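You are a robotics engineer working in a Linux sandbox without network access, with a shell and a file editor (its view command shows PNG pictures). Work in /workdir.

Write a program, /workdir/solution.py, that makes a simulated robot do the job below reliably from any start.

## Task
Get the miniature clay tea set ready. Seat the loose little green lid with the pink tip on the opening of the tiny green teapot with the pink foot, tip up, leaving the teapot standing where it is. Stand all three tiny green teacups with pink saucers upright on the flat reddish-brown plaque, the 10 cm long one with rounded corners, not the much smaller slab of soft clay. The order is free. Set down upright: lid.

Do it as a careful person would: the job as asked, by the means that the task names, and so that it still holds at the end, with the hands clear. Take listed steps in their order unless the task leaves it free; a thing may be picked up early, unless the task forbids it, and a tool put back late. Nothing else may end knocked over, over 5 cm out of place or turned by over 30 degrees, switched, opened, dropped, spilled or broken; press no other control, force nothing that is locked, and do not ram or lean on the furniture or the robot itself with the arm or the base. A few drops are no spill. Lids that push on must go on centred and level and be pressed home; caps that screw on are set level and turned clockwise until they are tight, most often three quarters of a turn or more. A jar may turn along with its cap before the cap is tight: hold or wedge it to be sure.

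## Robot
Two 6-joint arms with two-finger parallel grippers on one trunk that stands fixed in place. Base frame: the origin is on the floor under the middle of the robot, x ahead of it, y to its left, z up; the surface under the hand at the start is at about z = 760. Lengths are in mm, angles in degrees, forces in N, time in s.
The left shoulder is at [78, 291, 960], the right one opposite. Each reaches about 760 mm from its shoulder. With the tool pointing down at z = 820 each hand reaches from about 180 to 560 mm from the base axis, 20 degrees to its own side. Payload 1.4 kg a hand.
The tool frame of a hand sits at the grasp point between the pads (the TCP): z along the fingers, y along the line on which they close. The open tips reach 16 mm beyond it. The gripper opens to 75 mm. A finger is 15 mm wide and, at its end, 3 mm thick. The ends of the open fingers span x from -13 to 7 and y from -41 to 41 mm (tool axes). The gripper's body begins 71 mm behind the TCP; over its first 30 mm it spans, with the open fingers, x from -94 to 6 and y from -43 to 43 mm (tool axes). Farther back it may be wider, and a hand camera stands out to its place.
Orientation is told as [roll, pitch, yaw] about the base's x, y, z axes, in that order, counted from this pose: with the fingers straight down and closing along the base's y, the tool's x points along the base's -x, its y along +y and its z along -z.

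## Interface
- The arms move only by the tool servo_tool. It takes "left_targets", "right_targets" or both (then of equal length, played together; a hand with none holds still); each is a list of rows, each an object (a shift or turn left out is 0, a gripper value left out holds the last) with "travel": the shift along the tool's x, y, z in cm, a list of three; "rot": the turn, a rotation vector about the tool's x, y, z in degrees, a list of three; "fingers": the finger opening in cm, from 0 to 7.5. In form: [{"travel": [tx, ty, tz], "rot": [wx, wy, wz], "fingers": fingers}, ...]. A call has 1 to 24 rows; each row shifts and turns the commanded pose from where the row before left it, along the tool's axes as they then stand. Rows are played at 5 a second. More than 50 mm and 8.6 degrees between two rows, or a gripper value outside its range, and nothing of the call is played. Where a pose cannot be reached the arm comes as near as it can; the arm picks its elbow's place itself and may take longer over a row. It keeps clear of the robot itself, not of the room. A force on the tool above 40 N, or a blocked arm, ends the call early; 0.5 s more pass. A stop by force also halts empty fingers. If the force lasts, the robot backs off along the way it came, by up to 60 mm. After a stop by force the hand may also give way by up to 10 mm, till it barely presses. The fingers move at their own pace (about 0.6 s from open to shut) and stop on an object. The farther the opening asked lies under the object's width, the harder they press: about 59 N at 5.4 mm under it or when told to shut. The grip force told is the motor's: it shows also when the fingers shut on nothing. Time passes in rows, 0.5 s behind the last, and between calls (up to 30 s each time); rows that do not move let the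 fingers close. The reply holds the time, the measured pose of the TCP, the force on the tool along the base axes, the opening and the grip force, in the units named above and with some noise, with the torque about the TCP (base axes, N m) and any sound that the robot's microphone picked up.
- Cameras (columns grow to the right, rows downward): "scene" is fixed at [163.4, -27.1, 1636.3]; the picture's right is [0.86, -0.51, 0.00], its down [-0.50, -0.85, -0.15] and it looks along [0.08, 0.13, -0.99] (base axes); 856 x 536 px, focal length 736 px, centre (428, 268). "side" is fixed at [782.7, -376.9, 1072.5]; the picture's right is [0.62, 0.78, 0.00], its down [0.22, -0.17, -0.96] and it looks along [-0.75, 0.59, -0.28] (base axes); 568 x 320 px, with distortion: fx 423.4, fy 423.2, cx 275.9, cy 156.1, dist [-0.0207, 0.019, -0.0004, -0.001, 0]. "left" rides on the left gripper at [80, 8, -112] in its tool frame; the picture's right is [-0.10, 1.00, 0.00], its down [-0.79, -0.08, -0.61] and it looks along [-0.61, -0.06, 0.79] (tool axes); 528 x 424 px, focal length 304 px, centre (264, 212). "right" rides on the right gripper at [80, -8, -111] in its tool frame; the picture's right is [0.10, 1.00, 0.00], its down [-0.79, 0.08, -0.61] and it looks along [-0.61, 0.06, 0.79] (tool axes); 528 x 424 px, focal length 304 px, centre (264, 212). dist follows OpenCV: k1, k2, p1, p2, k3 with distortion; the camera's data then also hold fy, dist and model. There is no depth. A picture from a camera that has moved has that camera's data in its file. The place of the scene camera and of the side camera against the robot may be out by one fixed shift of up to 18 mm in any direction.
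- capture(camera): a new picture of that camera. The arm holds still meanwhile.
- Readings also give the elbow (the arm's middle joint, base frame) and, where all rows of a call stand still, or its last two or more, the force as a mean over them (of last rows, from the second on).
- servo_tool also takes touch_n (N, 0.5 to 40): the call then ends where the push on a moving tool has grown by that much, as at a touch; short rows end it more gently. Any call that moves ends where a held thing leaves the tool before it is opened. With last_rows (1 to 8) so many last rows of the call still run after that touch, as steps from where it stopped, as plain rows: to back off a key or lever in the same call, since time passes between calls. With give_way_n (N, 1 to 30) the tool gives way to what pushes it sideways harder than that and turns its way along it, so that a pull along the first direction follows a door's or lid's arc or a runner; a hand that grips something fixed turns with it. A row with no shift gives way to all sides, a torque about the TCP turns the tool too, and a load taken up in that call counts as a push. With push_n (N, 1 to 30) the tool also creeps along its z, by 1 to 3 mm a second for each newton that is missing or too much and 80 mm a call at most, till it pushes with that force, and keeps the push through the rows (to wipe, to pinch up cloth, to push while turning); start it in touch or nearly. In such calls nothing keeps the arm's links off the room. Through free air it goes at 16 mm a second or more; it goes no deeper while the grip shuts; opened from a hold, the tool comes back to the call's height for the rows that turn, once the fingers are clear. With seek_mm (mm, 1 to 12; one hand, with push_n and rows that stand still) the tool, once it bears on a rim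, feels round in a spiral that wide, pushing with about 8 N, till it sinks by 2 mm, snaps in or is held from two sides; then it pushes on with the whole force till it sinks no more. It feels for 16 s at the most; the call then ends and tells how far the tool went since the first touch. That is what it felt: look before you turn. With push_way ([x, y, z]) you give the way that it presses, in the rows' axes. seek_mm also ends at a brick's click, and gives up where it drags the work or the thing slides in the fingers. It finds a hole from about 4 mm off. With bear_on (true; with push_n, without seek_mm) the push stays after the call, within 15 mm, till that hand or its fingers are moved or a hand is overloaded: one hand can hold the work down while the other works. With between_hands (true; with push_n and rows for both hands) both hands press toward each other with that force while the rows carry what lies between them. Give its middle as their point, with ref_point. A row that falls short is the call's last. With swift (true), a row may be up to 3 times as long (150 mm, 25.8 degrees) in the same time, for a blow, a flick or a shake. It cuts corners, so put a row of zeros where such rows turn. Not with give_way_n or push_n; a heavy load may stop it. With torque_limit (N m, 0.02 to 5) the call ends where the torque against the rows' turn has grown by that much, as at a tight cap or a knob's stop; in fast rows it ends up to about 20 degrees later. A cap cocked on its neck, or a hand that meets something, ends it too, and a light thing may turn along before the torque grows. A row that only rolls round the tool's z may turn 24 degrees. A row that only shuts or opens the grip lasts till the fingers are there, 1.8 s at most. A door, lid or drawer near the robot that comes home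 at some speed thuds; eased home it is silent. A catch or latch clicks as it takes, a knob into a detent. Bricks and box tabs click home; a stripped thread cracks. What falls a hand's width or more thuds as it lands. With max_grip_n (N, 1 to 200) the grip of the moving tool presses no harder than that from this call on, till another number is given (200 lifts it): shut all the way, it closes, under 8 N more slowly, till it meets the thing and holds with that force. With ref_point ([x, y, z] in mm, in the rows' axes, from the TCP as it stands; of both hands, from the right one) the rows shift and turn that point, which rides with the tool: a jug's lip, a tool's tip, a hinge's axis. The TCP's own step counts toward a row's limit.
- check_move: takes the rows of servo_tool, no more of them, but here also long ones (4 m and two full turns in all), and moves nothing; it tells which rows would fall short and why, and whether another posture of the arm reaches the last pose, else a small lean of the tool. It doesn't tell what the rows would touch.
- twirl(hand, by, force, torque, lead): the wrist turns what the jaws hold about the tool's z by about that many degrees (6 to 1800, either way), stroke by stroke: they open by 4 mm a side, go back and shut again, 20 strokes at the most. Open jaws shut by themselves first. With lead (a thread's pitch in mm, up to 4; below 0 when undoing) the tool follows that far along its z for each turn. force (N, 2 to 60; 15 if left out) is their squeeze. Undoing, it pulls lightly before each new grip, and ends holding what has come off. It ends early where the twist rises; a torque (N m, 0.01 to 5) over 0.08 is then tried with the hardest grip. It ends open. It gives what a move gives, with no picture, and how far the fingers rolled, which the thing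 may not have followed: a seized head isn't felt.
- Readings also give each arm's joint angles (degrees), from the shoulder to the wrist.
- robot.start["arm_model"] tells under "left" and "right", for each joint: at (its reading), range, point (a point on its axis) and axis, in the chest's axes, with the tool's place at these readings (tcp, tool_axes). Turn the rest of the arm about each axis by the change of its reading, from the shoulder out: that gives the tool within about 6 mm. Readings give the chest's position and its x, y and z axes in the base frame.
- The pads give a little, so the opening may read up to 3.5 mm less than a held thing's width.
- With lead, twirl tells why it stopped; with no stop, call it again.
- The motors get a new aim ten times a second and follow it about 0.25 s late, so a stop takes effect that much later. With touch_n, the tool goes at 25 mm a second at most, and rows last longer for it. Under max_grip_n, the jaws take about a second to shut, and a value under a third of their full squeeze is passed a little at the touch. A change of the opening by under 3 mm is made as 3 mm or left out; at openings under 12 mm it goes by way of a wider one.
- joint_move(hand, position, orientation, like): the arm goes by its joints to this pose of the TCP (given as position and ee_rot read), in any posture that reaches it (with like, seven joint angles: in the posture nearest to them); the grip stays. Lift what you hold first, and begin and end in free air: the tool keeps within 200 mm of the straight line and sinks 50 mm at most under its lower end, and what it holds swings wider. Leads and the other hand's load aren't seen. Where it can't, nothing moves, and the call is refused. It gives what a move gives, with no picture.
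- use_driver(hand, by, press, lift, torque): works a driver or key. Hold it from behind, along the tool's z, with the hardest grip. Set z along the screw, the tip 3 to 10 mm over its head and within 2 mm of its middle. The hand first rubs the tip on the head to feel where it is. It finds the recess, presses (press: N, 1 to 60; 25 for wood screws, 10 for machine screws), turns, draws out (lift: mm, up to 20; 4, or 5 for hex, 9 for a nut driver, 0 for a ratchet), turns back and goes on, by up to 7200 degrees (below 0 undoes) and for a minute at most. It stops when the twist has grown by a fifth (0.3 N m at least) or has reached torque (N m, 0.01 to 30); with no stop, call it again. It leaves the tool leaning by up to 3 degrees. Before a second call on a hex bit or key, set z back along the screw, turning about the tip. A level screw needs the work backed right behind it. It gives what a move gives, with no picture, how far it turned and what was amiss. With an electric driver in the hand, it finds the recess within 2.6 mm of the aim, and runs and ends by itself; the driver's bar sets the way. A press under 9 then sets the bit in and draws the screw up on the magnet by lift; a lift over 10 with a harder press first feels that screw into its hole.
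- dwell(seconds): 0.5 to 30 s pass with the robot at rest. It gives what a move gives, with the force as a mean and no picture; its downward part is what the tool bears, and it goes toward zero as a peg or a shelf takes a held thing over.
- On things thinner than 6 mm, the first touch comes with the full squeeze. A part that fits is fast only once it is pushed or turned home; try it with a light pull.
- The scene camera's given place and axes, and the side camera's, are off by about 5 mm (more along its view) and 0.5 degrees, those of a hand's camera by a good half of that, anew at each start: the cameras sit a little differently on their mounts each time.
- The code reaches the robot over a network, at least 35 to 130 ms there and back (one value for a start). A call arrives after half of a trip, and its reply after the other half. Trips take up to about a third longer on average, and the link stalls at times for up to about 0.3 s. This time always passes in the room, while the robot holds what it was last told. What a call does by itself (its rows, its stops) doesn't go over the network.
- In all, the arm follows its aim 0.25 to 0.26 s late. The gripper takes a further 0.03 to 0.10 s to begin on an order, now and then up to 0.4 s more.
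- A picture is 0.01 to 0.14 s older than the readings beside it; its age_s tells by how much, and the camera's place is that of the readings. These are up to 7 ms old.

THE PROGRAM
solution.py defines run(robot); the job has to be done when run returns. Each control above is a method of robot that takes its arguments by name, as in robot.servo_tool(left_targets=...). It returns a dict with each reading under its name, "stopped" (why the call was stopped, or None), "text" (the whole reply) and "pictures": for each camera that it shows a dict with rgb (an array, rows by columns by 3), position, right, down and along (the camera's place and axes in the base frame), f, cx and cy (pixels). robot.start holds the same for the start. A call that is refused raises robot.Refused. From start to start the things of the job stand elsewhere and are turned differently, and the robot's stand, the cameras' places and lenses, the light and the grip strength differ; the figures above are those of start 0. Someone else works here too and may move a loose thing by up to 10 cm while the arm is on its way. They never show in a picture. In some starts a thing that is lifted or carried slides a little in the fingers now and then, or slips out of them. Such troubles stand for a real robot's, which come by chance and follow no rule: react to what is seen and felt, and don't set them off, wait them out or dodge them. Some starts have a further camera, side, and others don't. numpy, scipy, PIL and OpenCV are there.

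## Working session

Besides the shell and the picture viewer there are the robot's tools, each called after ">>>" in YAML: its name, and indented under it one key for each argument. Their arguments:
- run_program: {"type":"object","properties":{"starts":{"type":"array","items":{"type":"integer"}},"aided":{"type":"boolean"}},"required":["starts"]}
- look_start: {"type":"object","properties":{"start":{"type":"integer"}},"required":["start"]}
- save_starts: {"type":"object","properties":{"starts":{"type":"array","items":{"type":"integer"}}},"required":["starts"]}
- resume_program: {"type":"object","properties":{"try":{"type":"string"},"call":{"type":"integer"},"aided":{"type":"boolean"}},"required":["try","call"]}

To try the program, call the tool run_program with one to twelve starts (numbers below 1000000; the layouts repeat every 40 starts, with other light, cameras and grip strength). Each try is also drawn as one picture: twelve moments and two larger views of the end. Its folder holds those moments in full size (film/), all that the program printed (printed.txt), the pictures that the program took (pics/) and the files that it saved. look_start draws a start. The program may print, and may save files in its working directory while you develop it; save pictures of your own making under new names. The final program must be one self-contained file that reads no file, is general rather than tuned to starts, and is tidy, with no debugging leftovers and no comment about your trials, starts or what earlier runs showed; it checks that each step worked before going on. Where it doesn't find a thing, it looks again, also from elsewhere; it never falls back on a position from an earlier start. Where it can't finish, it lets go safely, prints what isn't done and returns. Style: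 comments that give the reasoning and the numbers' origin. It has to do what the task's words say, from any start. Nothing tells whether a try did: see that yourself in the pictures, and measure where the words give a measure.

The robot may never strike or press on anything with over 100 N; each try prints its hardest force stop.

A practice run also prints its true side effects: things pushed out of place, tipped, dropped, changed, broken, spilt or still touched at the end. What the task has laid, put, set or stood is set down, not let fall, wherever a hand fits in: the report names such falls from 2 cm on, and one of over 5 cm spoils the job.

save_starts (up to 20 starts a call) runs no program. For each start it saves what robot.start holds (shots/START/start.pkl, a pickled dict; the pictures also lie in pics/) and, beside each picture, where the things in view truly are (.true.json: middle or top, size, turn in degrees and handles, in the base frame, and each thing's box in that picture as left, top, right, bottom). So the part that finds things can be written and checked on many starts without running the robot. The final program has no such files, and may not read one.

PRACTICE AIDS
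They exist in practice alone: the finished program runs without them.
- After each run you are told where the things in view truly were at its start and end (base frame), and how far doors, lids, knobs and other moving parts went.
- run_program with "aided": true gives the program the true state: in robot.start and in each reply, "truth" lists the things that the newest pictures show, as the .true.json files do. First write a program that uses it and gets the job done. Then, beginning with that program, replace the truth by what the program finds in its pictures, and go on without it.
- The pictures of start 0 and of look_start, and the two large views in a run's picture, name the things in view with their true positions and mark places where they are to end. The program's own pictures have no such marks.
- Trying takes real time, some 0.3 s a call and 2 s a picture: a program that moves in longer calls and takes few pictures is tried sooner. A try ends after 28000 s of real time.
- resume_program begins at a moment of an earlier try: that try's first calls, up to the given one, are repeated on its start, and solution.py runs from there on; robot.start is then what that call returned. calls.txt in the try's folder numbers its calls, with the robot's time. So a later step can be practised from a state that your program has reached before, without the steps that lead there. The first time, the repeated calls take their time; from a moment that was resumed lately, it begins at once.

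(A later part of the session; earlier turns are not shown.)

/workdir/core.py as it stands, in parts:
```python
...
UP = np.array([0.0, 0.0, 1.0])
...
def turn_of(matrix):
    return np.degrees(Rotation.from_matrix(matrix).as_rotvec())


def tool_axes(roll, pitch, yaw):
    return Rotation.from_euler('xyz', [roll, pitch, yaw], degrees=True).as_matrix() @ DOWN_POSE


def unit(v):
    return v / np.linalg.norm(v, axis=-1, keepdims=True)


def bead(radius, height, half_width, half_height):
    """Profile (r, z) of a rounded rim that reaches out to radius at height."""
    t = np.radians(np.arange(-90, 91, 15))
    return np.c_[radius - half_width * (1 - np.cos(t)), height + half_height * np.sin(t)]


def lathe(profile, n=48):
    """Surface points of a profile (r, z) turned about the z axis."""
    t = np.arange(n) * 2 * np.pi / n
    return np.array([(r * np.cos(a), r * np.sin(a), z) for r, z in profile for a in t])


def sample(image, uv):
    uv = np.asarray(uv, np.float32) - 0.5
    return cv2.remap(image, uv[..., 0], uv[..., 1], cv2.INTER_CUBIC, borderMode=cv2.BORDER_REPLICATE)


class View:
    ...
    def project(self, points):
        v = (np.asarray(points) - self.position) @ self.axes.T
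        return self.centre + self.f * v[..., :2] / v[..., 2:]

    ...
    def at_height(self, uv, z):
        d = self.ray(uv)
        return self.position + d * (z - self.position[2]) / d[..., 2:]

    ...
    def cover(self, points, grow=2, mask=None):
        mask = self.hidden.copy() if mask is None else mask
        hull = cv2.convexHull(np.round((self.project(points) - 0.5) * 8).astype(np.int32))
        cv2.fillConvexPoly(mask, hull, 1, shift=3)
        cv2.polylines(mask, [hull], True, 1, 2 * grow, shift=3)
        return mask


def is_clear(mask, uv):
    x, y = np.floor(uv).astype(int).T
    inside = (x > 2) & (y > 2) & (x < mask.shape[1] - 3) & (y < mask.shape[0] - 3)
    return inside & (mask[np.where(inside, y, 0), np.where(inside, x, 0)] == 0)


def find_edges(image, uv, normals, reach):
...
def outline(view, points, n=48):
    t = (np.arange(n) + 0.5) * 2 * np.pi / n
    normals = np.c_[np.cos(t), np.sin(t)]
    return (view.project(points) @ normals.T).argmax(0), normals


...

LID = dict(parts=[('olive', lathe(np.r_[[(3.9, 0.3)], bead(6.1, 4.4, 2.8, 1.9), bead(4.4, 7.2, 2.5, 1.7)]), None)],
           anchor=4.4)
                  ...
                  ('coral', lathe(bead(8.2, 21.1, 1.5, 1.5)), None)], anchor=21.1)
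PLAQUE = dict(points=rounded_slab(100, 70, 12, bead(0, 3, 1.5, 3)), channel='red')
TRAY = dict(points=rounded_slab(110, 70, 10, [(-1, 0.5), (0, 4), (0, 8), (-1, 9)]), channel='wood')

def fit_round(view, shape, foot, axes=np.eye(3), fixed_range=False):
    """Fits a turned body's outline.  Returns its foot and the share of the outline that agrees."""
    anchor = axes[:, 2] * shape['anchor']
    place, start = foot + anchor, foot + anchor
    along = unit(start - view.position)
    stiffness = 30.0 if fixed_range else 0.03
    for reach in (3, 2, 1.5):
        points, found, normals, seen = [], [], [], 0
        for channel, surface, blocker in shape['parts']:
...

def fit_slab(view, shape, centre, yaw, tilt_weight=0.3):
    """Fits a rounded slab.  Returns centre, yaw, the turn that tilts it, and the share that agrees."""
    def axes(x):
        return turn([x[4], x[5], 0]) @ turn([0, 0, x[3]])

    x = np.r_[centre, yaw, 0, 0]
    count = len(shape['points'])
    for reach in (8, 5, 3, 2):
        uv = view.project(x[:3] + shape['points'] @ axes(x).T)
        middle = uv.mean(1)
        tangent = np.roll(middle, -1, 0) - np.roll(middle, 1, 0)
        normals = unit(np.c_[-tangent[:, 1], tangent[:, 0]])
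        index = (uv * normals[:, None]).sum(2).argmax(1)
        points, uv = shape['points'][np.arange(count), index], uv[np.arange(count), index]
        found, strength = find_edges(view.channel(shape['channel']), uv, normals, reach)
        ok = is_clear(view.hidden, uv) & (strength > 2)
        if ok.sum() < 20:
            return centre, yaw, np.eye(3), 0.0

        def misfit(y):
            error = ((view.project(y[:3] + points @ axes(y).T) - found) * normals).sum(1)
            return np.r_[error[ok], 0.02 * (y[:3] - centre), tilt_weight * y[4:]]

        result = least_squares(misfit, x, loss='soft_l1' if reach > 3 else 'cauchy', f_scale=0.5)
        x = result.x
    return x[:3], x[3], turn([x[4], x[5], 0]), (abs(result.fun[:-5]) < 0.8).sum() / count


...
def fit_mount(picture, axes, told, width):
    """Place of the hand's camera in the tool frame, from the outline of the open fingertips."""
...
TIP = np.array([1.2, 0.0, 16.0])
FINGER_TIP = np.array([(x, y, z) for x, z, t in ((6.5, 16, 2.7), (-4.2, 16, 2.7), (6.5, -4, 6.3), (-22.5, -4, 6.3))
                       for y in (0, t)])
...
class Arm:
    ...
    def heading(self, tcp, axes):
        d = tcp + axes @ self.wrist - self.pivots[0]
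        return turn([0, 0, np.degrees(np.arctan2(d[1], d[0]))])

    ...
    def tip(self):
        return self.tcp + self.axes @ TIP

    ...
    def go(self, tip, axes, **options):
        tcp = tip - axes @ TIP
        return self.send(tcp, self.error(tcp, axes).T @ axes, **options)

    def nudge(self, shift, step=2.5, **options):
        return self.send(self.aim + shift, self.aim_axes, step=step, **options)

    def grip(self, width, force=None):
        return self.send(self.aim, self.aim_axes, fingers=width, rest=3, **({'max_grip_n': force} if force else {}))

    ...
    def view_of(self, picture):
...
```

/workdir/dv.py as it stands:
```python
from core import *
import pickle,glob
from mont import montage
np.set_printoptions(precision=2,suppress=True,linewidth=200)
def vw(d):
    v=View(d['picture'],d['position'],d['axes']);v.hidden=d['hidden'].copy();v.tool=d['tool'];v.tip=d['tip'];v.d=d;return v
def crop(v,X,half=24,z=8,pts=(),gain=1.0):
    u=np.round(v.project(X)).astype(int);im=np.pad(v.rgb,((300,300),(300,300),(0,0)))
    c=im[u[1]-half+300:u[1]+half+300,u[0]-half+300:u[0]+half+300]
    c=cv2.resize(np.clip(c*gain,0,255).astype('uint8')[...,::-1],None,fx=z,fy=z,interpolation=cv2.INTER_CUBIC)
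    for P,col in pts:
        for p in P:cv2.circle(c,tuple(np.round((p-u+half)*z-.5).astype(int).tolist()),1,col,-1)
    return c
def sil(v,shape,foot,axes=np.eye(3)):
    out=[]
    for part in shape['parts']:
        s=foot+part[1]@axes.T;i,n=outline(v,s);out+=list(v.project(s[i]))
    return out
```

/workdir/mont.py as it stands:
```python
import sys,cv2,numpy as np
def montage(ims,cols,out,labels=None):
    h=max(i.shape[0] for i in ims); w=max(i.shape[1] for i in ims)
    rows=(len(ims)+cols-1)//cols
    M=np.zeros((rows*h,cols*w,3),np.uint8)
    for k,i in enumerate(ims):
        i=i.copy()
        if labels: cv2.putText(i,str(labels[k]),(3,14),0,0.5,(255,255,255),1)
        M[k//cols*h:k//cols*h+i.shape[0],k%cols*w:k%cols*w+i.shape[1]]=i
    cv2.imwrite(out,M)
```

```bash
cd /workdir && python - <<'E'
import re
s=open('src/20_fit.py').read()
a=s.index('LID = dict');b=s.index('PLAQUE = dict')
s=s[:a]+'''LID = dict(parts=[('olive', lathe(np.r_[[(3.7, 0.3)], bead(6.1, 4.5, 3.5, 2.1), bead(4.6, 7.9, 3, 2)]), None)],
           anchor=4.5)
LID_TIP = 11.2
MOUTH_HEIGHT = 21.7
POT_BODY = lathe(np.r_[bead(8.2, 14.5, 4, 8), [(8.2, 21.1)]], 16)
POT = dict(parts=[('pink', lathe(bead(12, 3.1, 3.1, 3.1)), POT_BODY),
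                  ('coral', lathe(bead(8.2, 21.1, 1.5, 1.5)), None)], anchor=MOUTH_HEIGHT)
MOUTH = dict(parts=[('dark', lathe([(4.4, MOUTH_HEIGHT)]), None)], anchor=MOUTH_HEIGHT)
'''+s[b:]
a=s.index('def fit_round');b=s.index('def fit_slab')
s=s[:a]+'''def trace(view, shape, foot, axes, reach):
    """The outline of a turned body: its points about the foot, the edges found, their normals, and
    how many points should have been seen."""
    marks, seen = [], 0
    for k, (channel, surface, blocker) in enumerate(shape['parts']):
        if 'imprint' in shape:
            points, normals = shape['imprint'][k]
        else:
            index, normals = outline(view, foot + surface @ axes.T)
            points = surface[index] @ axes.T
        uv = view.project(foot + points)
        ok = is_clear(view.hidden if blocker is None else view.cover(foot + blocker @ axes.T), uv)
        seen += ok.sum()
        edges = uv
        if ok.any():
            edges, strength = find_edges(view.channel(channel), uv, normals, reach)
            ok &= strength > max(2.5, 0.3 * np.percentile(strength[ok], 75))
        marks.append((points[ok], edges[ok], normals[ok]))
    return marks, seen


def fit_round(view, shape, foot, axes=np.eye(3), fixed_range=False):
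    """Fits a turned body's outline.  Returns its foot and the share of the outline that agrees."""
    start = foot
    along = unit(foot + axes[:, 2] * shape['anchor'] - view.position)
    stiffness = 30.0 if fixed_range else 0.03
    for reach in (3, 2, 1.5):
        marks, seen = trace(view, shape, foot, axes, reach)
        points, edges, normals = map(np.concatenate, zip(*marks))
        if len(points) < 10:
            return start, 0.0

        def misfit(x):
            return np.r_[((view.project(x + points) - edges) * normals).sum(1), stiffness * (x - start) @ along]

        result = least_squares(misfit, foot, loss='soft_l1' if reach > 2 else 'cauchy', f_scale=0.4)
        foot = result.x
    return foot, (abs(result.fun[:-1]) < 0.7).sum() / seen


def imprint(view, shape, foot):
    """The shape with its outline as this picture shows it, lumps and all."""
    marks = []
    for points, edges, normals in trace(view, shape, foot, np.eye(3), 2)[0]:
        shift = (edges - view.project(foot + points)) @ view.axes[:2]
        marks.append((points + shift / view.scale(foot + points)[:, None], normals))
    return dict(shape, imprint=marks)


def spot(view, channel, point, reach, radius):
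    """Centre (px) and strength of the best round spot of that radius within reach (mm) of a point."""
    scale, uv = view.scale(point), view.project(point)
    s = np.arange(-reach - 4 * radius, reach + 4 * radius + 0.01, 0.2)
    grid = np.stack(np.meshgrid(s, s), -1)
    patch = sample(view.channel(channel), uv + grid * scale)
    score = cv2.GaussianBlur(patch, (0, 0), 3 * radius) - cv2.GaussianBlur(patch, (0, 0), 7 * radius)
    score[np.linalg.norm(grid, axis=2) > reach] = 0
    best = grid.reshape(-1, 2)[score.argmax()]
    weight = np.maximum(score - 0.6 * score.max(), 1e-9) * (np.linalg.norm(grid - best, axis=2) < 1.5 * radius)
    return uv + scale * (grid * weight[..., None]).sum((0, 1)) / weight.sum(), score.max()


'''+s[b:]
open('src/20_fit.py','w').write(s)
s=open('src/40_arm.py').read()
s=s.replace('''    def grip(self''','''    def settle(self, tip, tolerance, tries=12):
        """Brings the fingertips to within tolerance (ahead, across, up) of a point, as they read."""
        across = unit(self.axes[:, 1] * [1, 1, 0])
        frame = np.array([np.cross(across, UP), across, UP])
        boost, before = np.zeros(3), np.zeros(3)
        for _ in range(tries):
            error = frame @ (tip - self.tip)
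            off = abs(error) > tolerance
            if not off.any():
                return True
            stuck = off & (error * before > 0) & (abs(error) > abs(before) - 0.3)
            boost = np.where(stuck, np.minimum(boost + 0.4, 1.2), 0)
            self.nudge((off * (0.8 * error + boost * np.sign(error))) @ frame)
            before = error * off
        return False

    def grip(self''')
open('src/40_arm.py','w').write(s)
E
cat > src/dev_exp.py <<'E'

import pickle
np.set_printoptions(precision=2,suppress=True,linewidth=200)
LOG=[];N=[0]
def find(T,name): return [t for t in T if t['name']==name and 'centre' in t]
def seed(v,foot,kind):
    hz=21 if kind=='pot' else 5;X=foot+[0,0,hz]
    u=v.project(X);k=v.scale(X);n=int(9*k);y,x=np.mgrid[-n:n+1,-n:n+1];rr=np.hypot(x,y/.85)/k
    ker=np.exp(-((rr-6.6)/1.2)**2) if kind=='pot' else (rr<6)*1.
    m=cv2.filter2D(v.channel('coral' if kind=='pot' else 'olive'),-1,(ker-ker.mean()).astype('f4'))
    Y,Xx=np.mgrid[:424,:528];m[np.hypot(Xx-u[0],Y-u[1])>30]=-1e9
    j,i=np.unravel_index(m.argmax(),m.shape);return v.at_height([i+.5,j+.5],X[2])-[0,0,hz]
def look(A,tag):
    r=A.robot.capture(camera=A.name);v=A.view_of(r['pictures'][A.name]);v.truth=r.get('truth',[])
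    LOG.append(dict(tag=tag,picture=v.picture,position=v.position,axes=v.axes,tool=v.tool,tip=v.tip,hidden=v.hidden,width=A.width,truth=v.truth));return v
def tr(v,name='clay teapot lid'):
    t=find(v.truth,name);return (t[0]['centre'],t[0]['tilt'],t[0]['foot_top_z']) if t else None
def calibrate(A,pl):
    for k,(d,t) in enumerate((([30,0,110],0),([30,0,70],0))):
        A.go(pl+d,tool_axes(0,-t,0),rest=1);v=look(A,'plaque')
        A.camera,q=fit_mount(v.picture,A.camera_axes,A.camera_told,A.width);v=A.view_of(v.picture)
        m=(v.channel('red')>55).astype('uint8');c=max(cv2.findContours(m,0,1)[0],key=cv2.contourArea)[:,0]+.5
        (x,y),(a,b),an=cv2.minAreaRect(v.at_height(c,764)[:,:2].astype('f4'))
        c,yaw,T,s=fit_slab(v,PLAQUE,np.array([x,y,760]),an+(90 if a<b else 0),.05)
        A.lean-=A.heading(A.tcp,A.read_axes).T@turn_of(T)
    print('lean',A.lean,s)
def settle(A,*a,**k):
    n=N[0];ok=A.settle(*a,**k);return ok,N[0]-n
def level(v,foot,h,z):return v.at_height(v.project(foot+[0,0,h]),z+h)-[0,0,h]
def pick_lid(A,lid,axes,rise):
    A.go(lid+[0,0,60],axes,fingers=24);A.go(lid+[0,0,40],axes,step=5);v=look(A,'lid');foot=seed(v,lid,'lid')
    for h in (22,12,-6):
        foot,q=fit_round(v,LID,foot)
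        A.nudge(foot+[0,0,h]-A.tip);v=look(A,'lid')
    for k in range(4):
        z=A.tip[2];A.nudge([0,0,-3])
        if z-A.tip[2]<.5:break
    v=look(A,'touch');foot,q=fit_round(v,LID,foot);print('touch',k,round(q,2),'tip-foot',v.tip-foot,'lag',A.tcp-A.aim)
    low=min((v.tool@(p*[1,s,1]+[0,s*A.width/2,0]-TIP))[2] for p in FINGER_TIP for s in (1,-1))
    table=v.tip[2]+low;foot=level(v,foot,4.5,table)
    print('low',round(low,2),'by touch tip-foot',v.tip-foot)
    A.send(A.tcp+[0,0,rise+4],A.aim_axes)
    for k in range(5):
        s=settle(A,foot+[0,0,rise],[1.5,.35,.7]);v=look(A,'before');foot,q=fit_round(v,LID,foot,fixed_range=True);foot=level(v,foot,4.5,table)
        d=(v.tip-foot);print('before',s,d,round(d@v.tool[:,1],2),round(q,2))
        if abs(d@v.tool[:,1])<.5 and abs(d[2]-rise)<.9 and np.hypot(*d[:2])<2.2:break
    r=A.grip(0,8);v=look(A,'closed');print('closed',A.width,r[A.name+'_grip_force'],tr(v),v.tip-foot)
    foot,q=fit_round(v,LID,foot,fixed_range=True);foot=level(v,foot,4.5,table)
    held=v.tool.T@(foot-v.tip);own=v.tool.T
    A.nudge([0,0,40],step=8);v=look(A,'held')
    foot,q=fit_round(v,LID,v.tip+v.tool@held,v.tool@own,fixed_range=True);print('held',held,v.tool.T@(foot-v.tip),round(q,2),tr(v),A.width)
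    return v.tool.T@(foot-v.tip),own
def pot_view(A,held,own,tag):
    v=look(A,tag);v.lid=v.tip+v.tool@held;v.cover(v.lid+LID['parts'][0][1]@(v.tool@own).T,mask=v.hidden);return v
def run(robot):
    send=robot.servo_tool
    def counted(**k):N[0]+=1;return send(**k)
    robot.servo_tool=counted
    T=robot.start['truth'];g=lambda n:np.r_[find(T,n)[0]['centre'][:2],760.]
    A=Arm(robot,'left');calibrate(A,g('clay base plaque'));lid,pot=g('clay teapot lid'),g('clay teapot')
    axes=tool_axes(0,-8,-10);M=UP*MOUTH_HEIGHT
    held,own=pick_lid(A,lid,axes,RISE)
    A.go(pot+[0,0,60],axes,step=15);A.go(pot+[0,0,50],axes,step=3);v=pot_view(A,held,own,'pot');pot=seed(v,pot,'pot')
    pot,q=fit_round(v,POT,pot);settle(A,pot+M+[0,0,14]-A.axes@held,[1,1,2]);v=pot_view(A,held,own,'ref')
    pot,q=fit_round(v,POT,pot);p2,q2=fit_round(v,MOUTH,pot,fixed_range=True);print('mouth',p2-pot,q,q2,v.lid-p2-M);pot=p2;shape=imprint(v,POT,pot)
    rng=np.random.default_rng(0);bias=np.zeros(3);lip=None
    for k in range(12):
        s=settle(A,pot+M+bias+[0,0,3 if lip is None else 1.8]-A.axes@held,[.45,.35,1]);hover=A.tip+A.axes@held
        if k%2:
            v=pot_view(A,held,own,'hover');p,q=fit_round(v,shape,pot,fixed_range=True);print('   hover seen',v.lid-level(v,p,MOUTH_HEIGHT,pot[2])-M)
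        A.nudge([0,0,-10]);z=A.tip[2];A.nudge([0,0,-3]);v=pot_view(A,held,own,'contact');p,q=fit_round(v,shape,pot,fixed_range=True)
        if lip is None:lip=v.lid[2]
        p=level(v,p,MOUTH_HEIGHT,lip-MOUTH_HEIGHT);d=v.lid-p-M;LOG[-1].update(lid=v.lid,pot=p,own=own,shape=shape)
        print(k,s,'hover',hover-pot-M,'contact',d,round(q,2),'more',round(z-A.tip[2],1),'potmove',p-pot,tr(v),tr(v,'clay teapot')[:2])
        pot=p
        if k<11:
            if d[2]>-1 and k:bias[:2]-=.4*d[:2]
            A.send(A.tcp+[0,0,8],A.aim_axes)
    A.send(A.tcp.copy(),A.aim_axes)
    A.grip(20);v=look(A,'open');print(tr(v),tr(v,'clay teapot'))
    A.nudge([0,0,30],step=5);v=look(A,'end');print(tr(v),tr(v,'clay teapot'))
    pickle.dump(LOG,open('log.pkl','wb'))
RISE=6.8
E
cat src/10_vision.py src/20_fit.py src/40_arm.py > core.py; cat core.py src/dev_exp.py > solution.py
```

```text
(no output)
```

>>> run_program:
  starts: [17]
  aided: true

```text
start 17: the program ran to its end; ended at 165 s after 193 calls; force stops 0; side effects: none; picture: runs/011_start17/film.png
truly, at the start (base frame, mm): clay teapot lid middle [360.0, 259.0, 766.0], turned 84.0 degrees; clay teapot middle [482.0, 164.0, 771.0], turned -42.0 degrees; clay teacup with pressed-on saucer middle [462.0, -118.0, 770.0], turned -70.0 degrees; clay base plaque top [330.0, 50.0, 766.0], turned -90.0 degrees; clay teacup with pressed-on saucer middle [465.0, -86.0, 769.0], turned -128.0 degrees; clay teacup with pressed-on saucer middle [462.0, -54.0, 769.0], turned -78.0 degrees; clay base plaque middle [330.0, 50.0, 763.0], turned -90.0 degrees; orange clay figurine middle [462.0, 67.0, 779.0], turned -90.0 degrees; clay ox middle [489.0, 73.0, 787.0], turned -90.0 degrees; clay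 watermelon half middle [533.0, 74.0, 800.0], turned -90.0 degrees; clay watermelon half middle [530.0, 64.0, 800.0], turned -90.0 degrees; clay watermelon middle [534.0, 52.0, 804.0], turned -90.0 degrees; small wooden tray middle [465.0, -85.0, 764.0], turned -90.0 degrees; clay strawberry middle [548.0, 71.0, 801.0], turned -90.0 degrees; clay fruit cart middle [546.0, 61.0, 780.0], turned -90.0 degrees; clay orange middle [559.0, 72.0, 803.0], turned -90.0 degrees
truly, at the end (base frame, mm): clay teapot lid middle [465.0, 172.0, 787.0], turned 79.0 degrees; clay teapot middle [466.0, 171.0, 771.0], turned -40.0 degrees; clay teacup with pressed-on saucer middle [462.0, -118.0, 770.0], turned -70.0 degrees; clay base plaque top [330.0, 50.0, 766.0], turned -90.0 degrees; clay teacup with pressed-on saucer middle [465.0, -86.0, 769.0], turned -128.0 degrees; clay teacup with pressed-on saucer middle [462.0, -54.0, 769.0], turned -78.0 degrees; clay ox middle [489.0, 73.0, 787.0], turned -90.0 degrees; orange clay figurine middle [462.0, 67.0, 779.0], turned -90.0 degrees; clay watermelon half middle [533.0, 74.0, 800.0], turned -90.0 degrees; clay watermelon half middle [530.0, 64.0, 800.0], turned -90.0 degrees; clay strawberry middle [548.0, 71.0, 801.0], turned -90.0 degrees; clay fruit cart middle [546.0, 61.0, 780.0], turned -90.0 degrees; clay watermelon middle [534.0, 52.0, 804.0], turned -90.0 degrees; blue clay figurine middle [585.0, 234.0, 782.0], turned -90.0 degrees; clay orange middle [559.0, 72.0, 803.0], turned -90.0 degrees; clay doll middle [594.0, 217.0, 784.0], turned -90.0 degrees
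truly, parts that move: clay house door turns from 0 (shut) to 100 (open) degrees: 38 at the start, 38 to 38 on the way, 38 at the end
.3   0.32  2.49] contact [ 2.   -0.42  0.  ] 0.98 more 0.2 potmove [-1.78  0.36  2.01] ([482.0, 166.0, 788.0], 1, [782.0, 795.0]) ([482.0, 164.0, 771.0], 0)
   hover seen [ 0.02 -0.09  0.26]
1 (False, 12) hover [-0.86  1.35 -0.05] contact [ 0.2  -0.12 -0.01] 0.96 more 0.2 potmove [-0.88  0.02  0.  ] ([480.0, 167.0, 788.0], 10, [780.0, 795.0]) ([481.0, 165.0, 771.0], 0)
2 (False, 12) hover [-0.    0.01  0.46] contact [ 5.13 -1.62  0.11] 0.98 more 0.1 potmove [-4.54  1.13  0.  ] ([480.0, 166.0, 788.0], 7, [781.0, 796.0]) ([477.0, 167.0, 771.0], 0)
   hover seen [ 2.46 -1.13  2.61]
3 (False, 12) hover [-1.4  -0.05  2.33] contact [ 7.8  -2.65  0.46] 0.99 more -0.0 potmove [-4.42  1.38  0.  ] ([479.0, 167.0, 788.0], 7, [781.0, 796.0]) ([473.0, 168.0, 771.0], 0)
4 (True, 7) hover [-5.28  1.84  1.62] contact [ 1.08 -0.71  0.13] 0.98 more 1.1 potmove [0.53 0.53 0.  ] ([472.0, 169.0, 788.0], 7, [781.0, 795.0]) ([472.0, 168.0, 771.0], 0)
   hover seen [-6.3   1.45  0.92]
5 (True, 3) hover [-5.94  1.96  1.03] contact [-5.98  1.4   0.46] 0.97 more 0.5 potmove [0.66 0.32 0.  ] ([465.0, 171.0, 788.0], 6, [781.0, 795.0]) ([472.0, 168.0, 771.0], 0)
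6 (True, 4) hover [-3.04  1.48  1.17] contact [-1.59  0.25  0.03] 0.96 more 0.1 potmove [-0.76  0.81  0.  ] ([469.0, 170.0, 788.0], 6, [781.0, 796.0]) ([472.0, 168.0, 771.0], 0)
   hover seen [-4.73  2.21  0.79]
7 (False, 12) hover [-4.04  2.2   0.65] contact [-2.64  1.62  0.21] 0.93 more 0.1 potmove [ 0.27 -0.43  0.  ] ([468.0, 171.0, 788.0], 6, [781.0, 795.0]) ([473.0, 168.0, 771.0], 0)
8 (False, 12) hover [-2.12  1.22  1.45] contact [-0.45  0.92  0.09] 0.94 more 0.1 potmove [ 0.11 -0.26  0.  ] ([471.0, 171.0, 788.0], 6, [781.0, 795.0]) ([473.0, 168.0, 771.0], 0)
   hover seen [0.03 0.35 1.46]
9 (True, 3) hover [-1.39  0.57  1.66] contact [ 0.19  0.22 -0.37] 0.98 more 0.1 potmove [-1.21  0.21  0.  ] ([471.0, 171.0, 788.0], 7, [781.0, 795.0]) ([472.0, 169.0, 771.0], 0)
10 (False, 12) hover [-1.22  0.74  0.38] contact [ 4.56 -1.31 -0.15] 0.97 more 0.1 potmove [-5.54  1.34  0.  ] ([470.0, 171.0, 788.0], 7, [781.0, 795.0]) ([467.0, 171.0, 771.0], 0)
   hover seen [-3.6   1.16  0.89]
11 (True, 4) hover [-3.33  0.99  0.83] contact [-3.08  1.02  0.25] 0.95 more 0.1 potmove [ 0.07 -0.62  0.  ] ([462.0, 173.0, 788.0], 6, [781.0, 796.0]) ([467.0, 171.0, 771.0], 0)
([465.0, 172.0, 787.0], 36, [778.0, 797.0]) ([466.0, 171.0, 771.0], 0, [760.0, 783.0])
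([465.0, 172.0, 787.0], 36, [778.0, 797.0]) ([466.0, 171.0, 771.0], 0, [760.0, 783.0])
```

```bash
cd /workdir && head -20 runs/011_start17/printed.txt
```

```text
lean [ 2.28 -3.91  0.  ] 0.8382352941176471
touch 0 0.71 tip-foot [ 0.82 -0.82  5.31] lag [ 1.82 -1.2  17.94]
low -0.83 by touch tip-foot [ 4.39 -1.66  0.83]
before (True, 6) [-1.11  0.47  6.87] 0.3 0.6
closed 8.1 6.6 ([360.0, 259.0, 766.0], 0, [760.0, 773.0]) [-1.6   0.48  7.  ]
held [-0.68 -0.21  7.15] [-0.68 -0.21  7.15] 0.0 ([356.0, 260.0, 802.0], 0, [796.0, 809.0]) 8.1
mouth [-0.18 -0.06 -0.12] 0.9285714285714286 0.8333333333333334 [-0.79 -2.74 12.42]
0 (True, 9) hover [-0.3   0.32  2.49] contact [ 2.   -0.42  0.  ] 0.98 more 0.2 potmove [-1.78  0.36  2.01] ([482.0, 166.0, 788.0], 1, [782.0, 795.0]) ([482.0, 164.0, 771.0], 0)
   hover seen [ 0.02 -0.09  0.26]
1 (False, 12) hover [-0.86  1.35 -0.05] contact [ 0.2  -0.12 -0.01] 0.96 more 0.2 potmove [-0.88  0.02  0.  ] ([480.0, 167.0, 788.0], 10, [780.0, 795.0]) ([481.0, 165.0, 771.0], 0)
2 (False, 12) hover [-0.    0.01  0.46] contact [ 5.13 -1.62  0.11] 0.98 more 0.1 potmove [-4.54  1.13  0.  ] ([480.0, 166.0, 788.0], 7, [781.0, 796.0]) ([477.0, 167.0, 771.0], 0)
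   hover seen [ 2.46 -1.13  2.61]
3 (False, 12) hover [-1.4  -0.05  2.33] contact [ 7.8  -2.65  0.46] 0.99 more -0.0 potmove [-4.42  1.38  0.  ] ([479.0, 167.0, 788.0], 7, [781.0, 796.0]) ([473.0, 168.0, 771.0], 0)
4 (True, 7) hover [-5.28  1.84  1.62] contact [ 1.08 -0.71  0.13] 0.98 more 1.1 potmove [0.53 0.53 0.  ] ([472.0, 169.0, 788.0], 7, [781.0, 795.0]) ([472.0, 168.0, 771.0], 0)
   hover seen [-6.3   1.45  0.92]
5 (True, 3) hover [-5.94  1.96  1.03] contact [-5.98  1.4   0.46] 0.97 more 0.5 potmove [0.66 0.32 0.  ] ([465.0, 171.0, 788.0], 6, [781.0, 795.0]) ([472.0, 168.0, 771.0], 0)
6 (True, 4) hover [-3.04  1.48  1.17] contact [-1.59  0.25  0.03] 0.96 more 0.1 potmove [-0.76  0.81  0.  ] ([469.0, 170.0, 788.0], 6, [781.0, 796.0]) ([472.0, 168.0, 771.0], 0)
   hover seen [-4.73  2.21  0.79]
7 (False, 12) hover [-4.04  2.2   0.65] contact [-2.64  1.62  0.21] 0.93 more 0.1 potmove [ 0.27 -0.43  0.  ] ([468.0, 171.0, 788.0], 6, [781.0, 795.0]) ([473.0, 168.0, 771.0], 0)
8 (False, 12) hover [-2.12  1.22  1.45] contact [-0.45  0.92  0.09] 0.94 more 0.1 potmove [ 0.11 -0.26  0.  ] ([471.0, 171.0, 788.0], 6, [781.0, 795.0]) ([473.0, 168.0, 771.0], 0)
```

View /workdir/runs/011_start17/film.png

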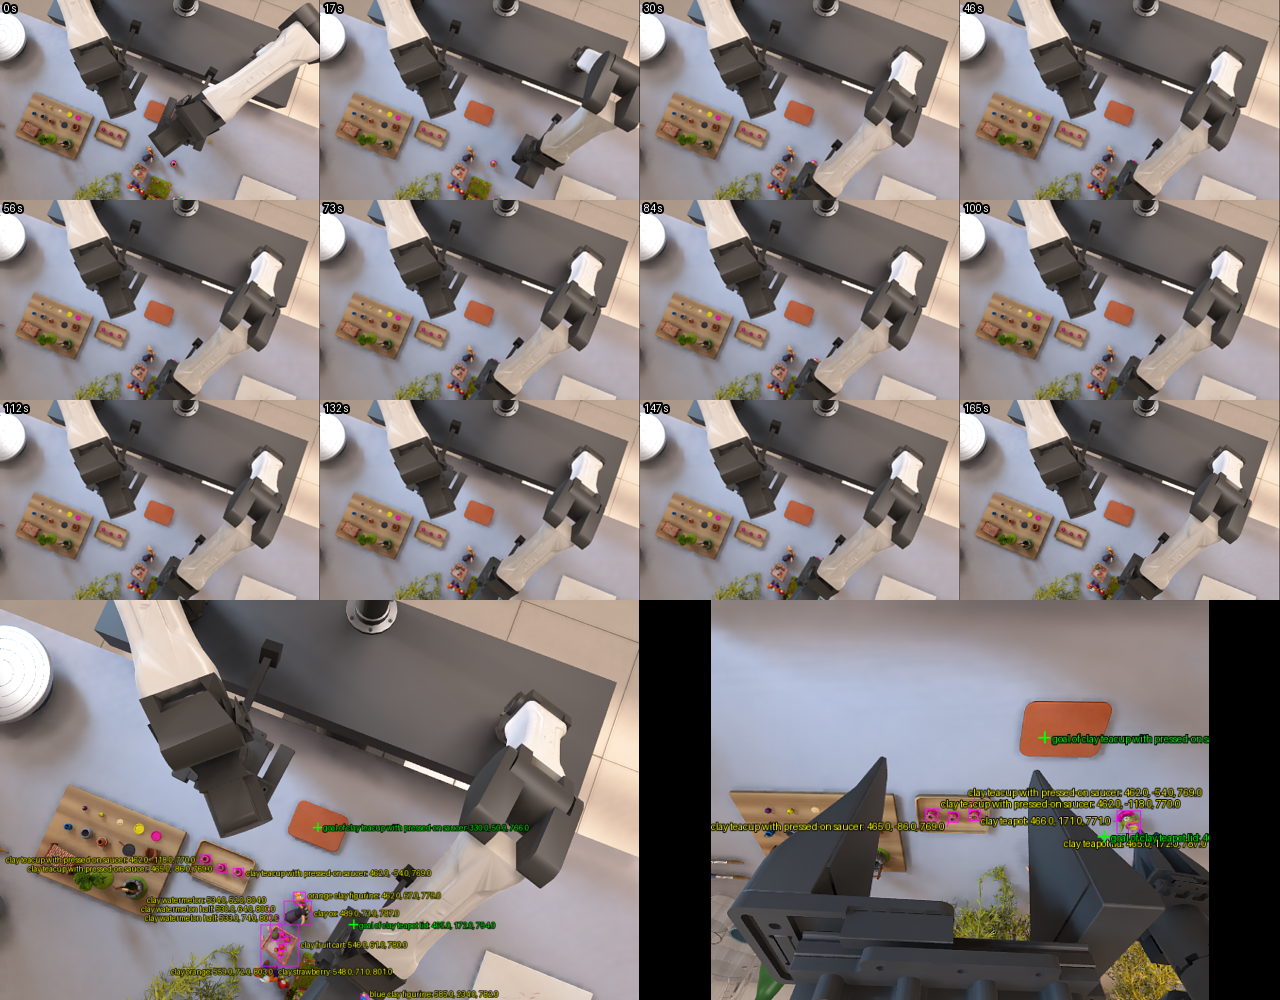

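```bash
cd /workdir && cat > an17.py <<'E'
from dv import *
import sys
L=pickle.load(open(glob.glob(f'runs/{sys.argv[1]}*/log.pkl')[0],'rb'))
ims=[];lab=[]
for i,d in enumerate(L):
    if d['tag'] in sys.argv[2].split(','):
        v=vw(d);ims.append(crop(v,v.tip+[0,0,-3],22,6,gain=1.6));lab.append(f"{i} {d['tag']}")
montage(ims[:24],6,'v/a.png',lab)
E
python an17.py 011 held,contact,hover,open
```

```text
(no output)
```

View /workdir/v/a.png

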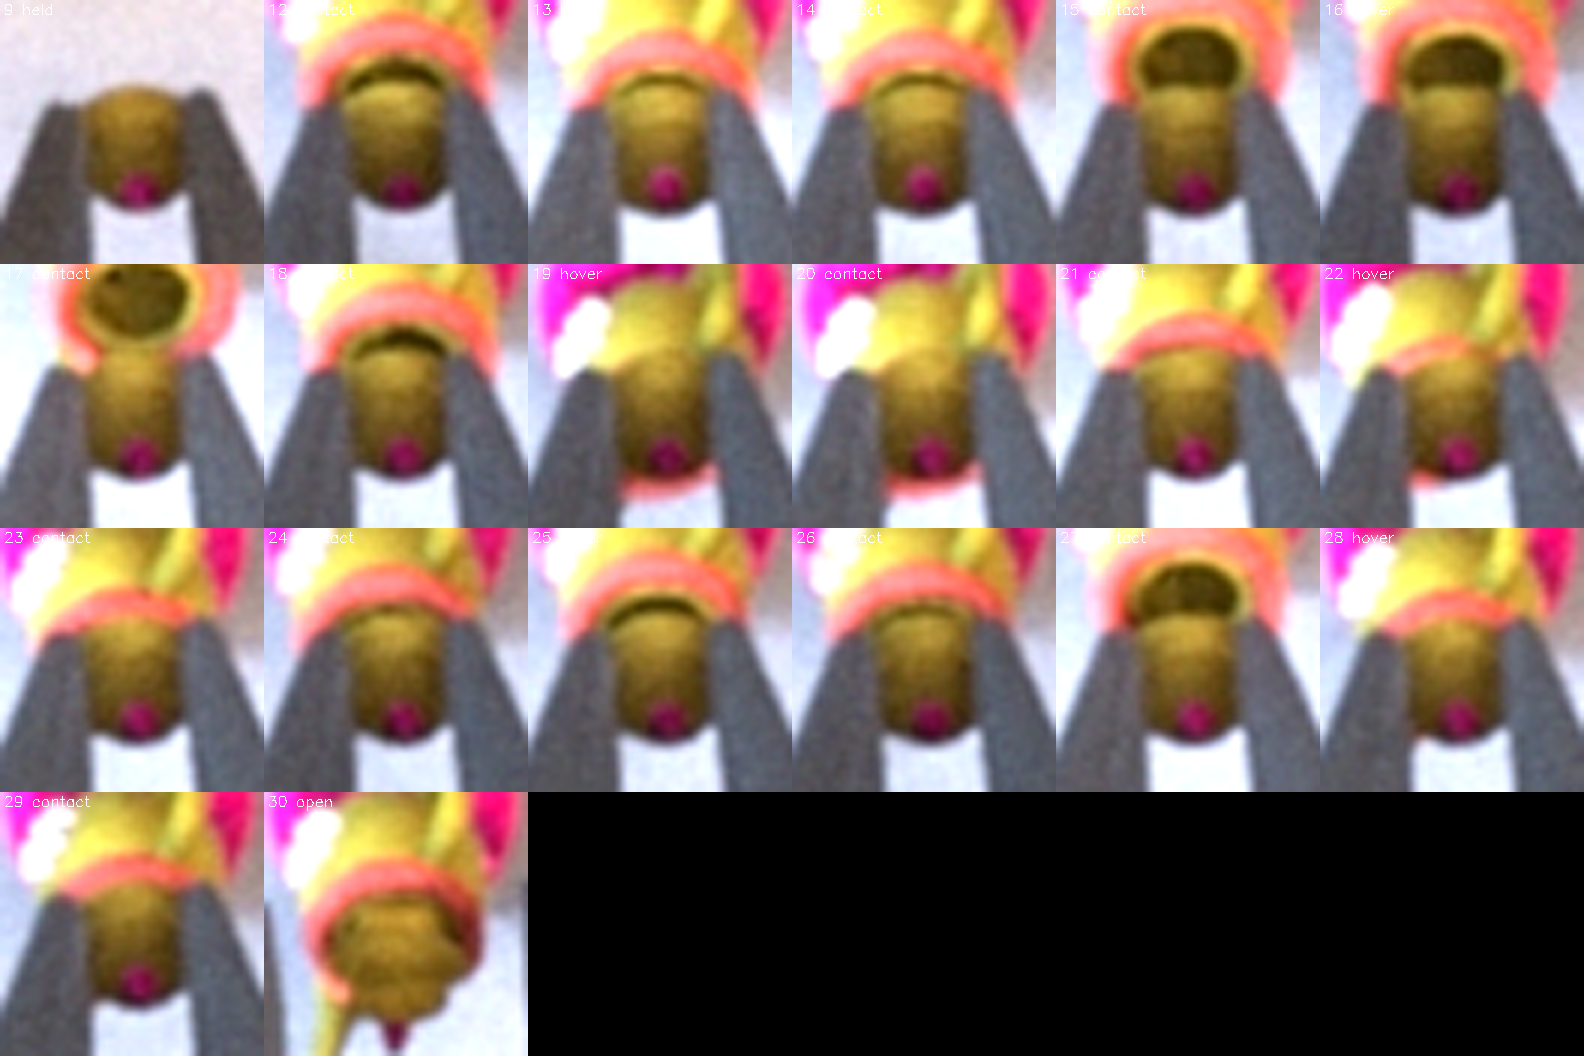

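```bash
cd /workdir && ls start0 start0/pics; grep -il goal -r start0 shots/0 runs/011_start17/*.* 2>/dev/null | head; python - <<'E'
import cv2,glob
print(glob.glob('runs/011_start17/film/*'))
im=cv2.imread('start0/pics/000_left.png');im2=cv2.imread('start0/pics/000_side.png')
from mont import montage
montage([cv2.resize(im,None,fx=1.5,fy=1.5,interpolation=cv2.INTER_CUBIC),cv2.resize(im2,None,fx=1.5,fy=1.5,interpolation=cv2.INTER_CUBIC)],2,'v/a.png')
E
```

```text
start0:
pics

start0/pics:
000_left.json
000_left.png
000_right.json
000_right.png
000_scene.json
000_scene.png
000_side.json
000_side.png
shots/0/start.pkl
['runs/011_start17/film/02_30s.png', 'runs/011_start17/film/07_100s.png', 'runs/011_start17/film/06_84s.png', 'runs/011_start17/film/01_17s.png', 'runs/011_start17/film/00_0s.png', 'runs/011_start17/film/04_56s.png', 'runs/011_start17/film/09_132s.png', 'runs/011_start17/film/08_112s.png', 'runs/011_start17/film/10_147s.png', 'runs/011_start17/film/11_165s.png', 'runs/011_start17/film/05_73s.png', 'runs/011_start17/film/03_46s.png']
```

View /workdir/v/a.png

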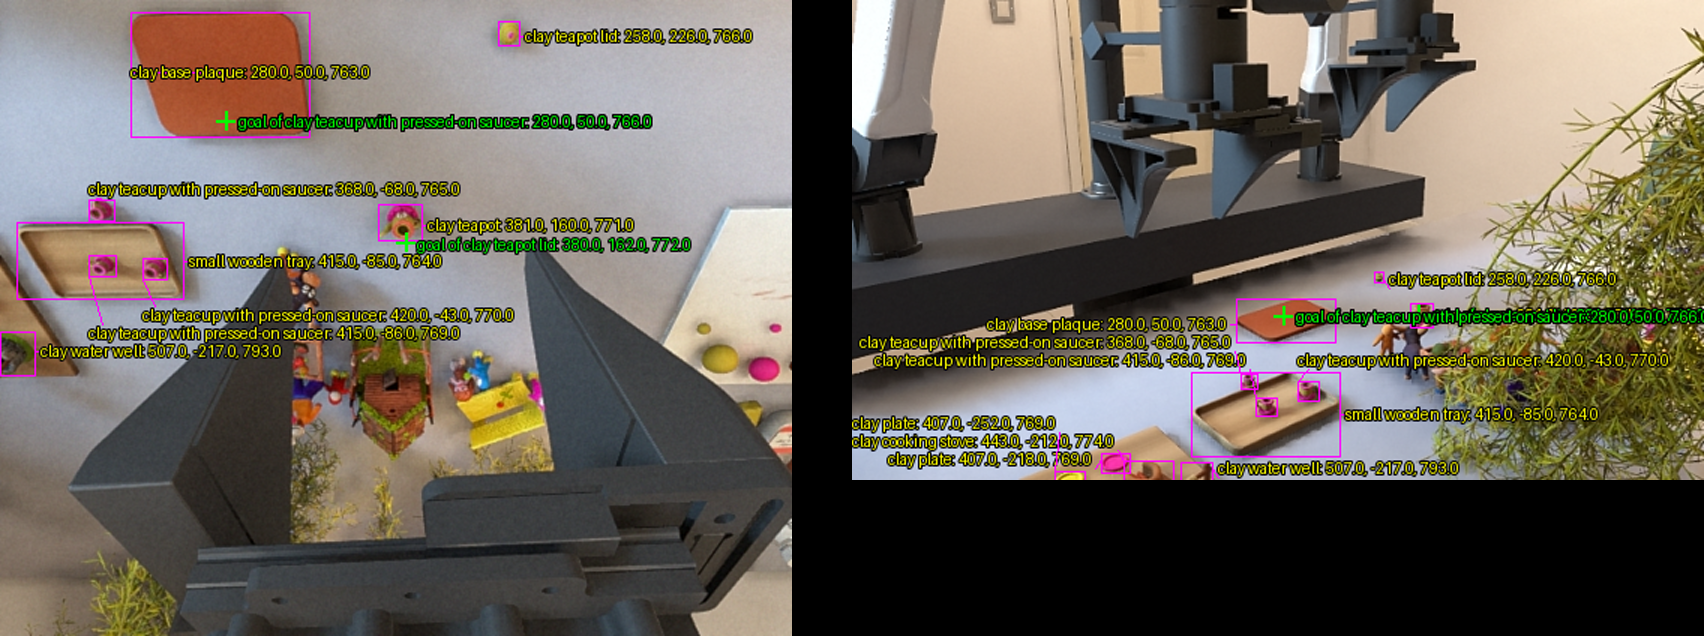

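```bash
cd /workdir && python - <<'E'
s=open('src/dev_exp.py').read()
a=s.index("    rng=np.random");b=s.index("    A.send(A.tcp.copy(),A.aim_axes)\n    A.grip(20)")
s=s[:a]+'''    rng=np.random.default_rng(0);lip=None;off=A.aim-A.tcp;off[2]=-5
    for k in range(NTRY):
        want=rng.normal(size=3)*[.5,.3,0]*(k>3)
        end=pot+M+want-A.axes@(held+TIP)+off
        A.send(end+[0,0,16],A.aim_axes);A.send(end+[0,0,5],A.aim_axes,step=2.5);hover=A.tip+A.axes@held
        A.send(end-[0,0,6],A.aim_axes,step=2.5)
        v=pot_view(A,held,own,'contact');p,q=fit_round(v,shape,pot,fixed_range=True)
        if lip is None:lip=v.lid[2]
        p=level(v,p,MOUTH_HEIGHT,lip-MOUTH_HEIGHT);d=v.lid-p-M;LOG[-1].update(lid=v.lid,pot=p,own=own,shape=shape)
        X=v.lid+v.tool@own[:,2]*LID_TIP;u,st=spot(v,'pink',X,2.5,1.5)
        print(k,'hover',hover-pot-M,'contact',d,round(q,2),'potmove',(p-pot)[:2],'tip',u-v.project(X),tr(v),tr(v,'clay teapot')[0][:2])
        pot=p;off[:2]-=(.5 if k else .8)*(d-want)[:2]
        if d[2]<-1.5 and k>NTRY-8:break
        if k<NTRY-1:A.send(A.tcp+[0,0,14],A.aim_axes)
'''+s[b:]+"NTRY=24\n"
s=s.replace("A.grip(0,8)","A.grip(0,20)")
s=s.replace("def counted(**k):N[0]+=1;return send(**k)","def counted(**k):\n        N[0]+=1;r=send(**k);TR.append((len(LOG),A.aim.copy(),np.array(r['left_position']),r['left_ee_rot'],r['left_joint angles'],r['left_wrist_force']));return r")
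s=s.replace("LOG=[];","LOG=[];TR=[];").replace("pickle.dump(LOG,open('log.pkl','wb'))","pickle.dump(LOG,open('log.pkl','wb'));pickle.dump(TR,open('tr.pkl','wb'))")
open('src/dev_exp.py','w').write(s)
E
cat core.py src/dev_exp.py > solution.py
```

```text
(no output)
```

>>> run_program:
  starts: [17]
  aided: true

```text
start 17: the program ran to its end; ended at 157 s after 159 calls; force stops 0; side effects: none; picture: runs/012_start17/film.png
truly, at the start (base frame, mm): clay teapot lid middle [360.0, 259.0, 766.0], turned 84.0 degrees; clay teapot middle [482.0, 164.0, 771.0], turned -42.0 degrees; clay teacup with pressed-on saucer middle [462.0, -118.0, 770.0], turned -70.0 degrees; clay base plaque top [330.0, 50.0, 766.0], turned -90.0 degrees; clay teacup with pressed-on saucer middle [465.0, -86.0, 769.0], turned -128.0 degrees; clay teacup with pressed-on saucer middle [462.0, -54.0, 769.0], turned -78.0 degrees; clay base plaque middle [330.0, 50.0, 763.0], turned -90.0 degrees; orange clay figurine middle [462.0, 67.0, 779.0], turned -90.0 degrees; clay ox middle [489.0, 73.0, 787.0], turned -90.0 degrees; clay watermelon half middle [533.0, 74.0, 800.0], turned -90.0 degrees; clay watermelon half middle [530.0, 64.0, 800.0], turned -90.0 degrees; clay watermelon middle [534.0, 52.0, 804.0], turned -90.0 degrees; small wooden tray middle [465.0, -85.0, 764.0], turned -90.0 degrees; clay strawberry middle [548.0, 71.0, 801.0], turned -90.0 degrees; clay fruit cart middle [546.0, 61.0, 780.0], turned -90.0 degrees; clay orange middle [559.0, 72.0, 803.0], turned -90.0 degrees
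truly, at the end (base frame, mm): clay teapot lid middle [540.0, 178.0, 767.0], turned 49.0 degrees; clay teapot middle [484.0, 164.0, 771.0], turned -42.0 degrees; clay teacup with pressed-on saucer middle [462.0, -118.0, 770.0], turned -70.0 degrees; clay base plaque top [330.0, 50.0, 766.0], turned -90.0 degrees; clay teacup with pressed-on saucer middle [465.0, -86.0, 769.0], turned -128.0 degrees; clay teacup with pressed-on saucer middle [462.0, -54.0, 769.0], turned -78.0 degrees; clay ox middle [489.0, 73.0, 787.0], turned -90.0 degrees; clay watermelon half middle [533.0, 74.0, 800.0], turned -90.0 degrees; orange clay figurine middle [462.0, 67.0, 779.0], turned -90.0 degrees; clay watermelon half middle [530.0, 64.0, 800.0], turned -90.0 degrees; clay strawberry middle [548.0, 71.0, 801.0], turned -90.0 degrees; clay doll middle [594.0, 217.0, 784.0], turned -90.0 degrees; blue clay figurine middle [585.0, 234.0, 782.0], turned -90.0 degrees; clay fruit cart middle [546.0, 61.0, 780.0], turned -90.0 degrees; clay orange middle [559.0, 72.0, 803.0], turned -90.0 degrees; clay house door middle [600.0, 147.0, 773.0], turned to 38.0 degrees (shut 0.0, open 100.0)
truly, parts that move: clay house door turns from 0 (shut) to 100 (open) degrees: 38 at the start, 38 to 38 on the way, 38 at the end
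42  0.16] 0.91 potmove [ 0.5  -0.22] tip [ 1.39 -2.21] ([479.0, 168.0, 788.0], 2, [782.0, 795.0]) [482.0, 164.0]
10 hover [-0.37  0.86  4.11] contact [ 1.86  0.13 -0.15] 0.92 potmove [-0.15  0.3 ] tip [ 1.24 -2.21] ([482.0, 167.0, 788.0], 3, [781.0, 795.0]) [482.0, 164.0]
11 hover [-0.99  1.01  2.5 ] contact [1.07 0.42 0.1 ] 0.93 potmove [ 0.05 -0.08] tip [ 1.35 -2.26] ([482.0, 167.0, 788.0], 2, [781.0, 795.0]) [482.0, 164.0]
12 hover [-1.67  1.2   1.7 ] contact [-0.64  0.68 -0.03] 0.91 potmove [ 0.18 -0.01] tip [ 1.35 -2.24] ([480.0, 167.0, 788.0], 2, [782.0, 795.0]) [482.0, 164.0]
13 hover [1.16 0.7  3.61] contact [2.64 0.18 0.09] 0.93 potmove [-0.05 -0.21] tip [ 1.37 -2.26] ([483.0, 166.0, 788.0], 2, [781.0, 795.0]) [483.0, 164.0]
14 hover [-0.31  1.93  2.3 ] contact [0.64 1.55 0.  ] 0.93 potmove [0.07 0.05] tip [ 1.4  -2.34] ([481.0, 168.0, 788.0], 2, [782.0, 795.0]) [483.0, 164.0]
15 hover [-0.72  2.4   0.59] contact [1.17 1.69 0.02] 0.93 potmove [-0.11 -0.26] tip [ 1.33 -2.32] ([482.0, 168.0, 788.0], 2, [782.0, 795.0]) [483.0, 164.0]
16 hover [-0.57  1.65  0.7 ] contact [1.32 0.49 0.03] 0.91 potmove [ 0.24 -0.07] tip [ 1.43 -2.33] ([482.0, 167.0, 788.0], 2, [782.0, 795.0]) [483.0, 164.0]
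17 hover [-1.44  1.66  0.59] contact [-0.32  1.16 -0.07] 0.89 potmove [-0.03  0.27] tip [ 1.29 -2.24] ([481.0, 167.0, 788.0], 2, [782.0, 795.0]) [483.0, 164.0]
18 hover [-1.07  1.08  1.2 ] contact [ 1.16  0.49 -0.08] 0.9 potmove [ 0.04 -0.26] tip [ 1.25 -2.26] ([482.0, 167.0, 788.0], 2, [782.0, 795.0]) [483.0, 164.0]
19 hover [-0.55  1.25  0.79] contact [-0.51  0.91  0.1 ] 0.91 potmove [ 0.27 -0.1 ] tip [ 1.28 -2.32] ([481.0, 167.0, 788.0], 2, [782.0, 795.0]) [483.0, 164.0]
20 hover [0.26 1.14 1.6 ] contact [ 3.03 -0.67 -0.12] 0.9 potmove [0.01 0.3 ] tip [ 1.26 -2.29] ([484.0, 165.0, 788.0], 2, [781.0, 795.0]) [483.0, 164.0]
21 hover [-0.67  1.56  0.19] contact [-0.64  1.54  0.04] 0.91 potmove [ 0.05 -0.38] tip [ 1.36 -2.29] ([481.0, 167.0, 788.0], 2, [782.0, 795.0]) [483.0, 164.0]
22 hover [-0.1   2.29  0.58] contact [-0.16  2.09  0.28] 0.95 potmove [ 0.31 -0.22] tip [ 1.29 -2.36] ([481.0, 168.0, 788.0], 1, [782.0, 795.0]) [483.0, 164.0]
23 hover [-1.15  0.51  0.48] contact [-1.08  0.3   0.15] 0.94 potmove [ 0.07 -0.02] tip [ 1.26 -2.28] ([481.0, 166.0, 788.0], 1, [782.0, 795.0]) [483.0, 164.0]
([540.0, 178.0, 767.0], 54, [756.0, 777.0]) ([484.0, 164.0, 771.0], 0, [760.0, 783.0])
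([540.0, 178.0, 767.0], 54, [756.0, 777.0]) ([484.0, 164.0, 771.0], 0, [760.0, 783.0])
```

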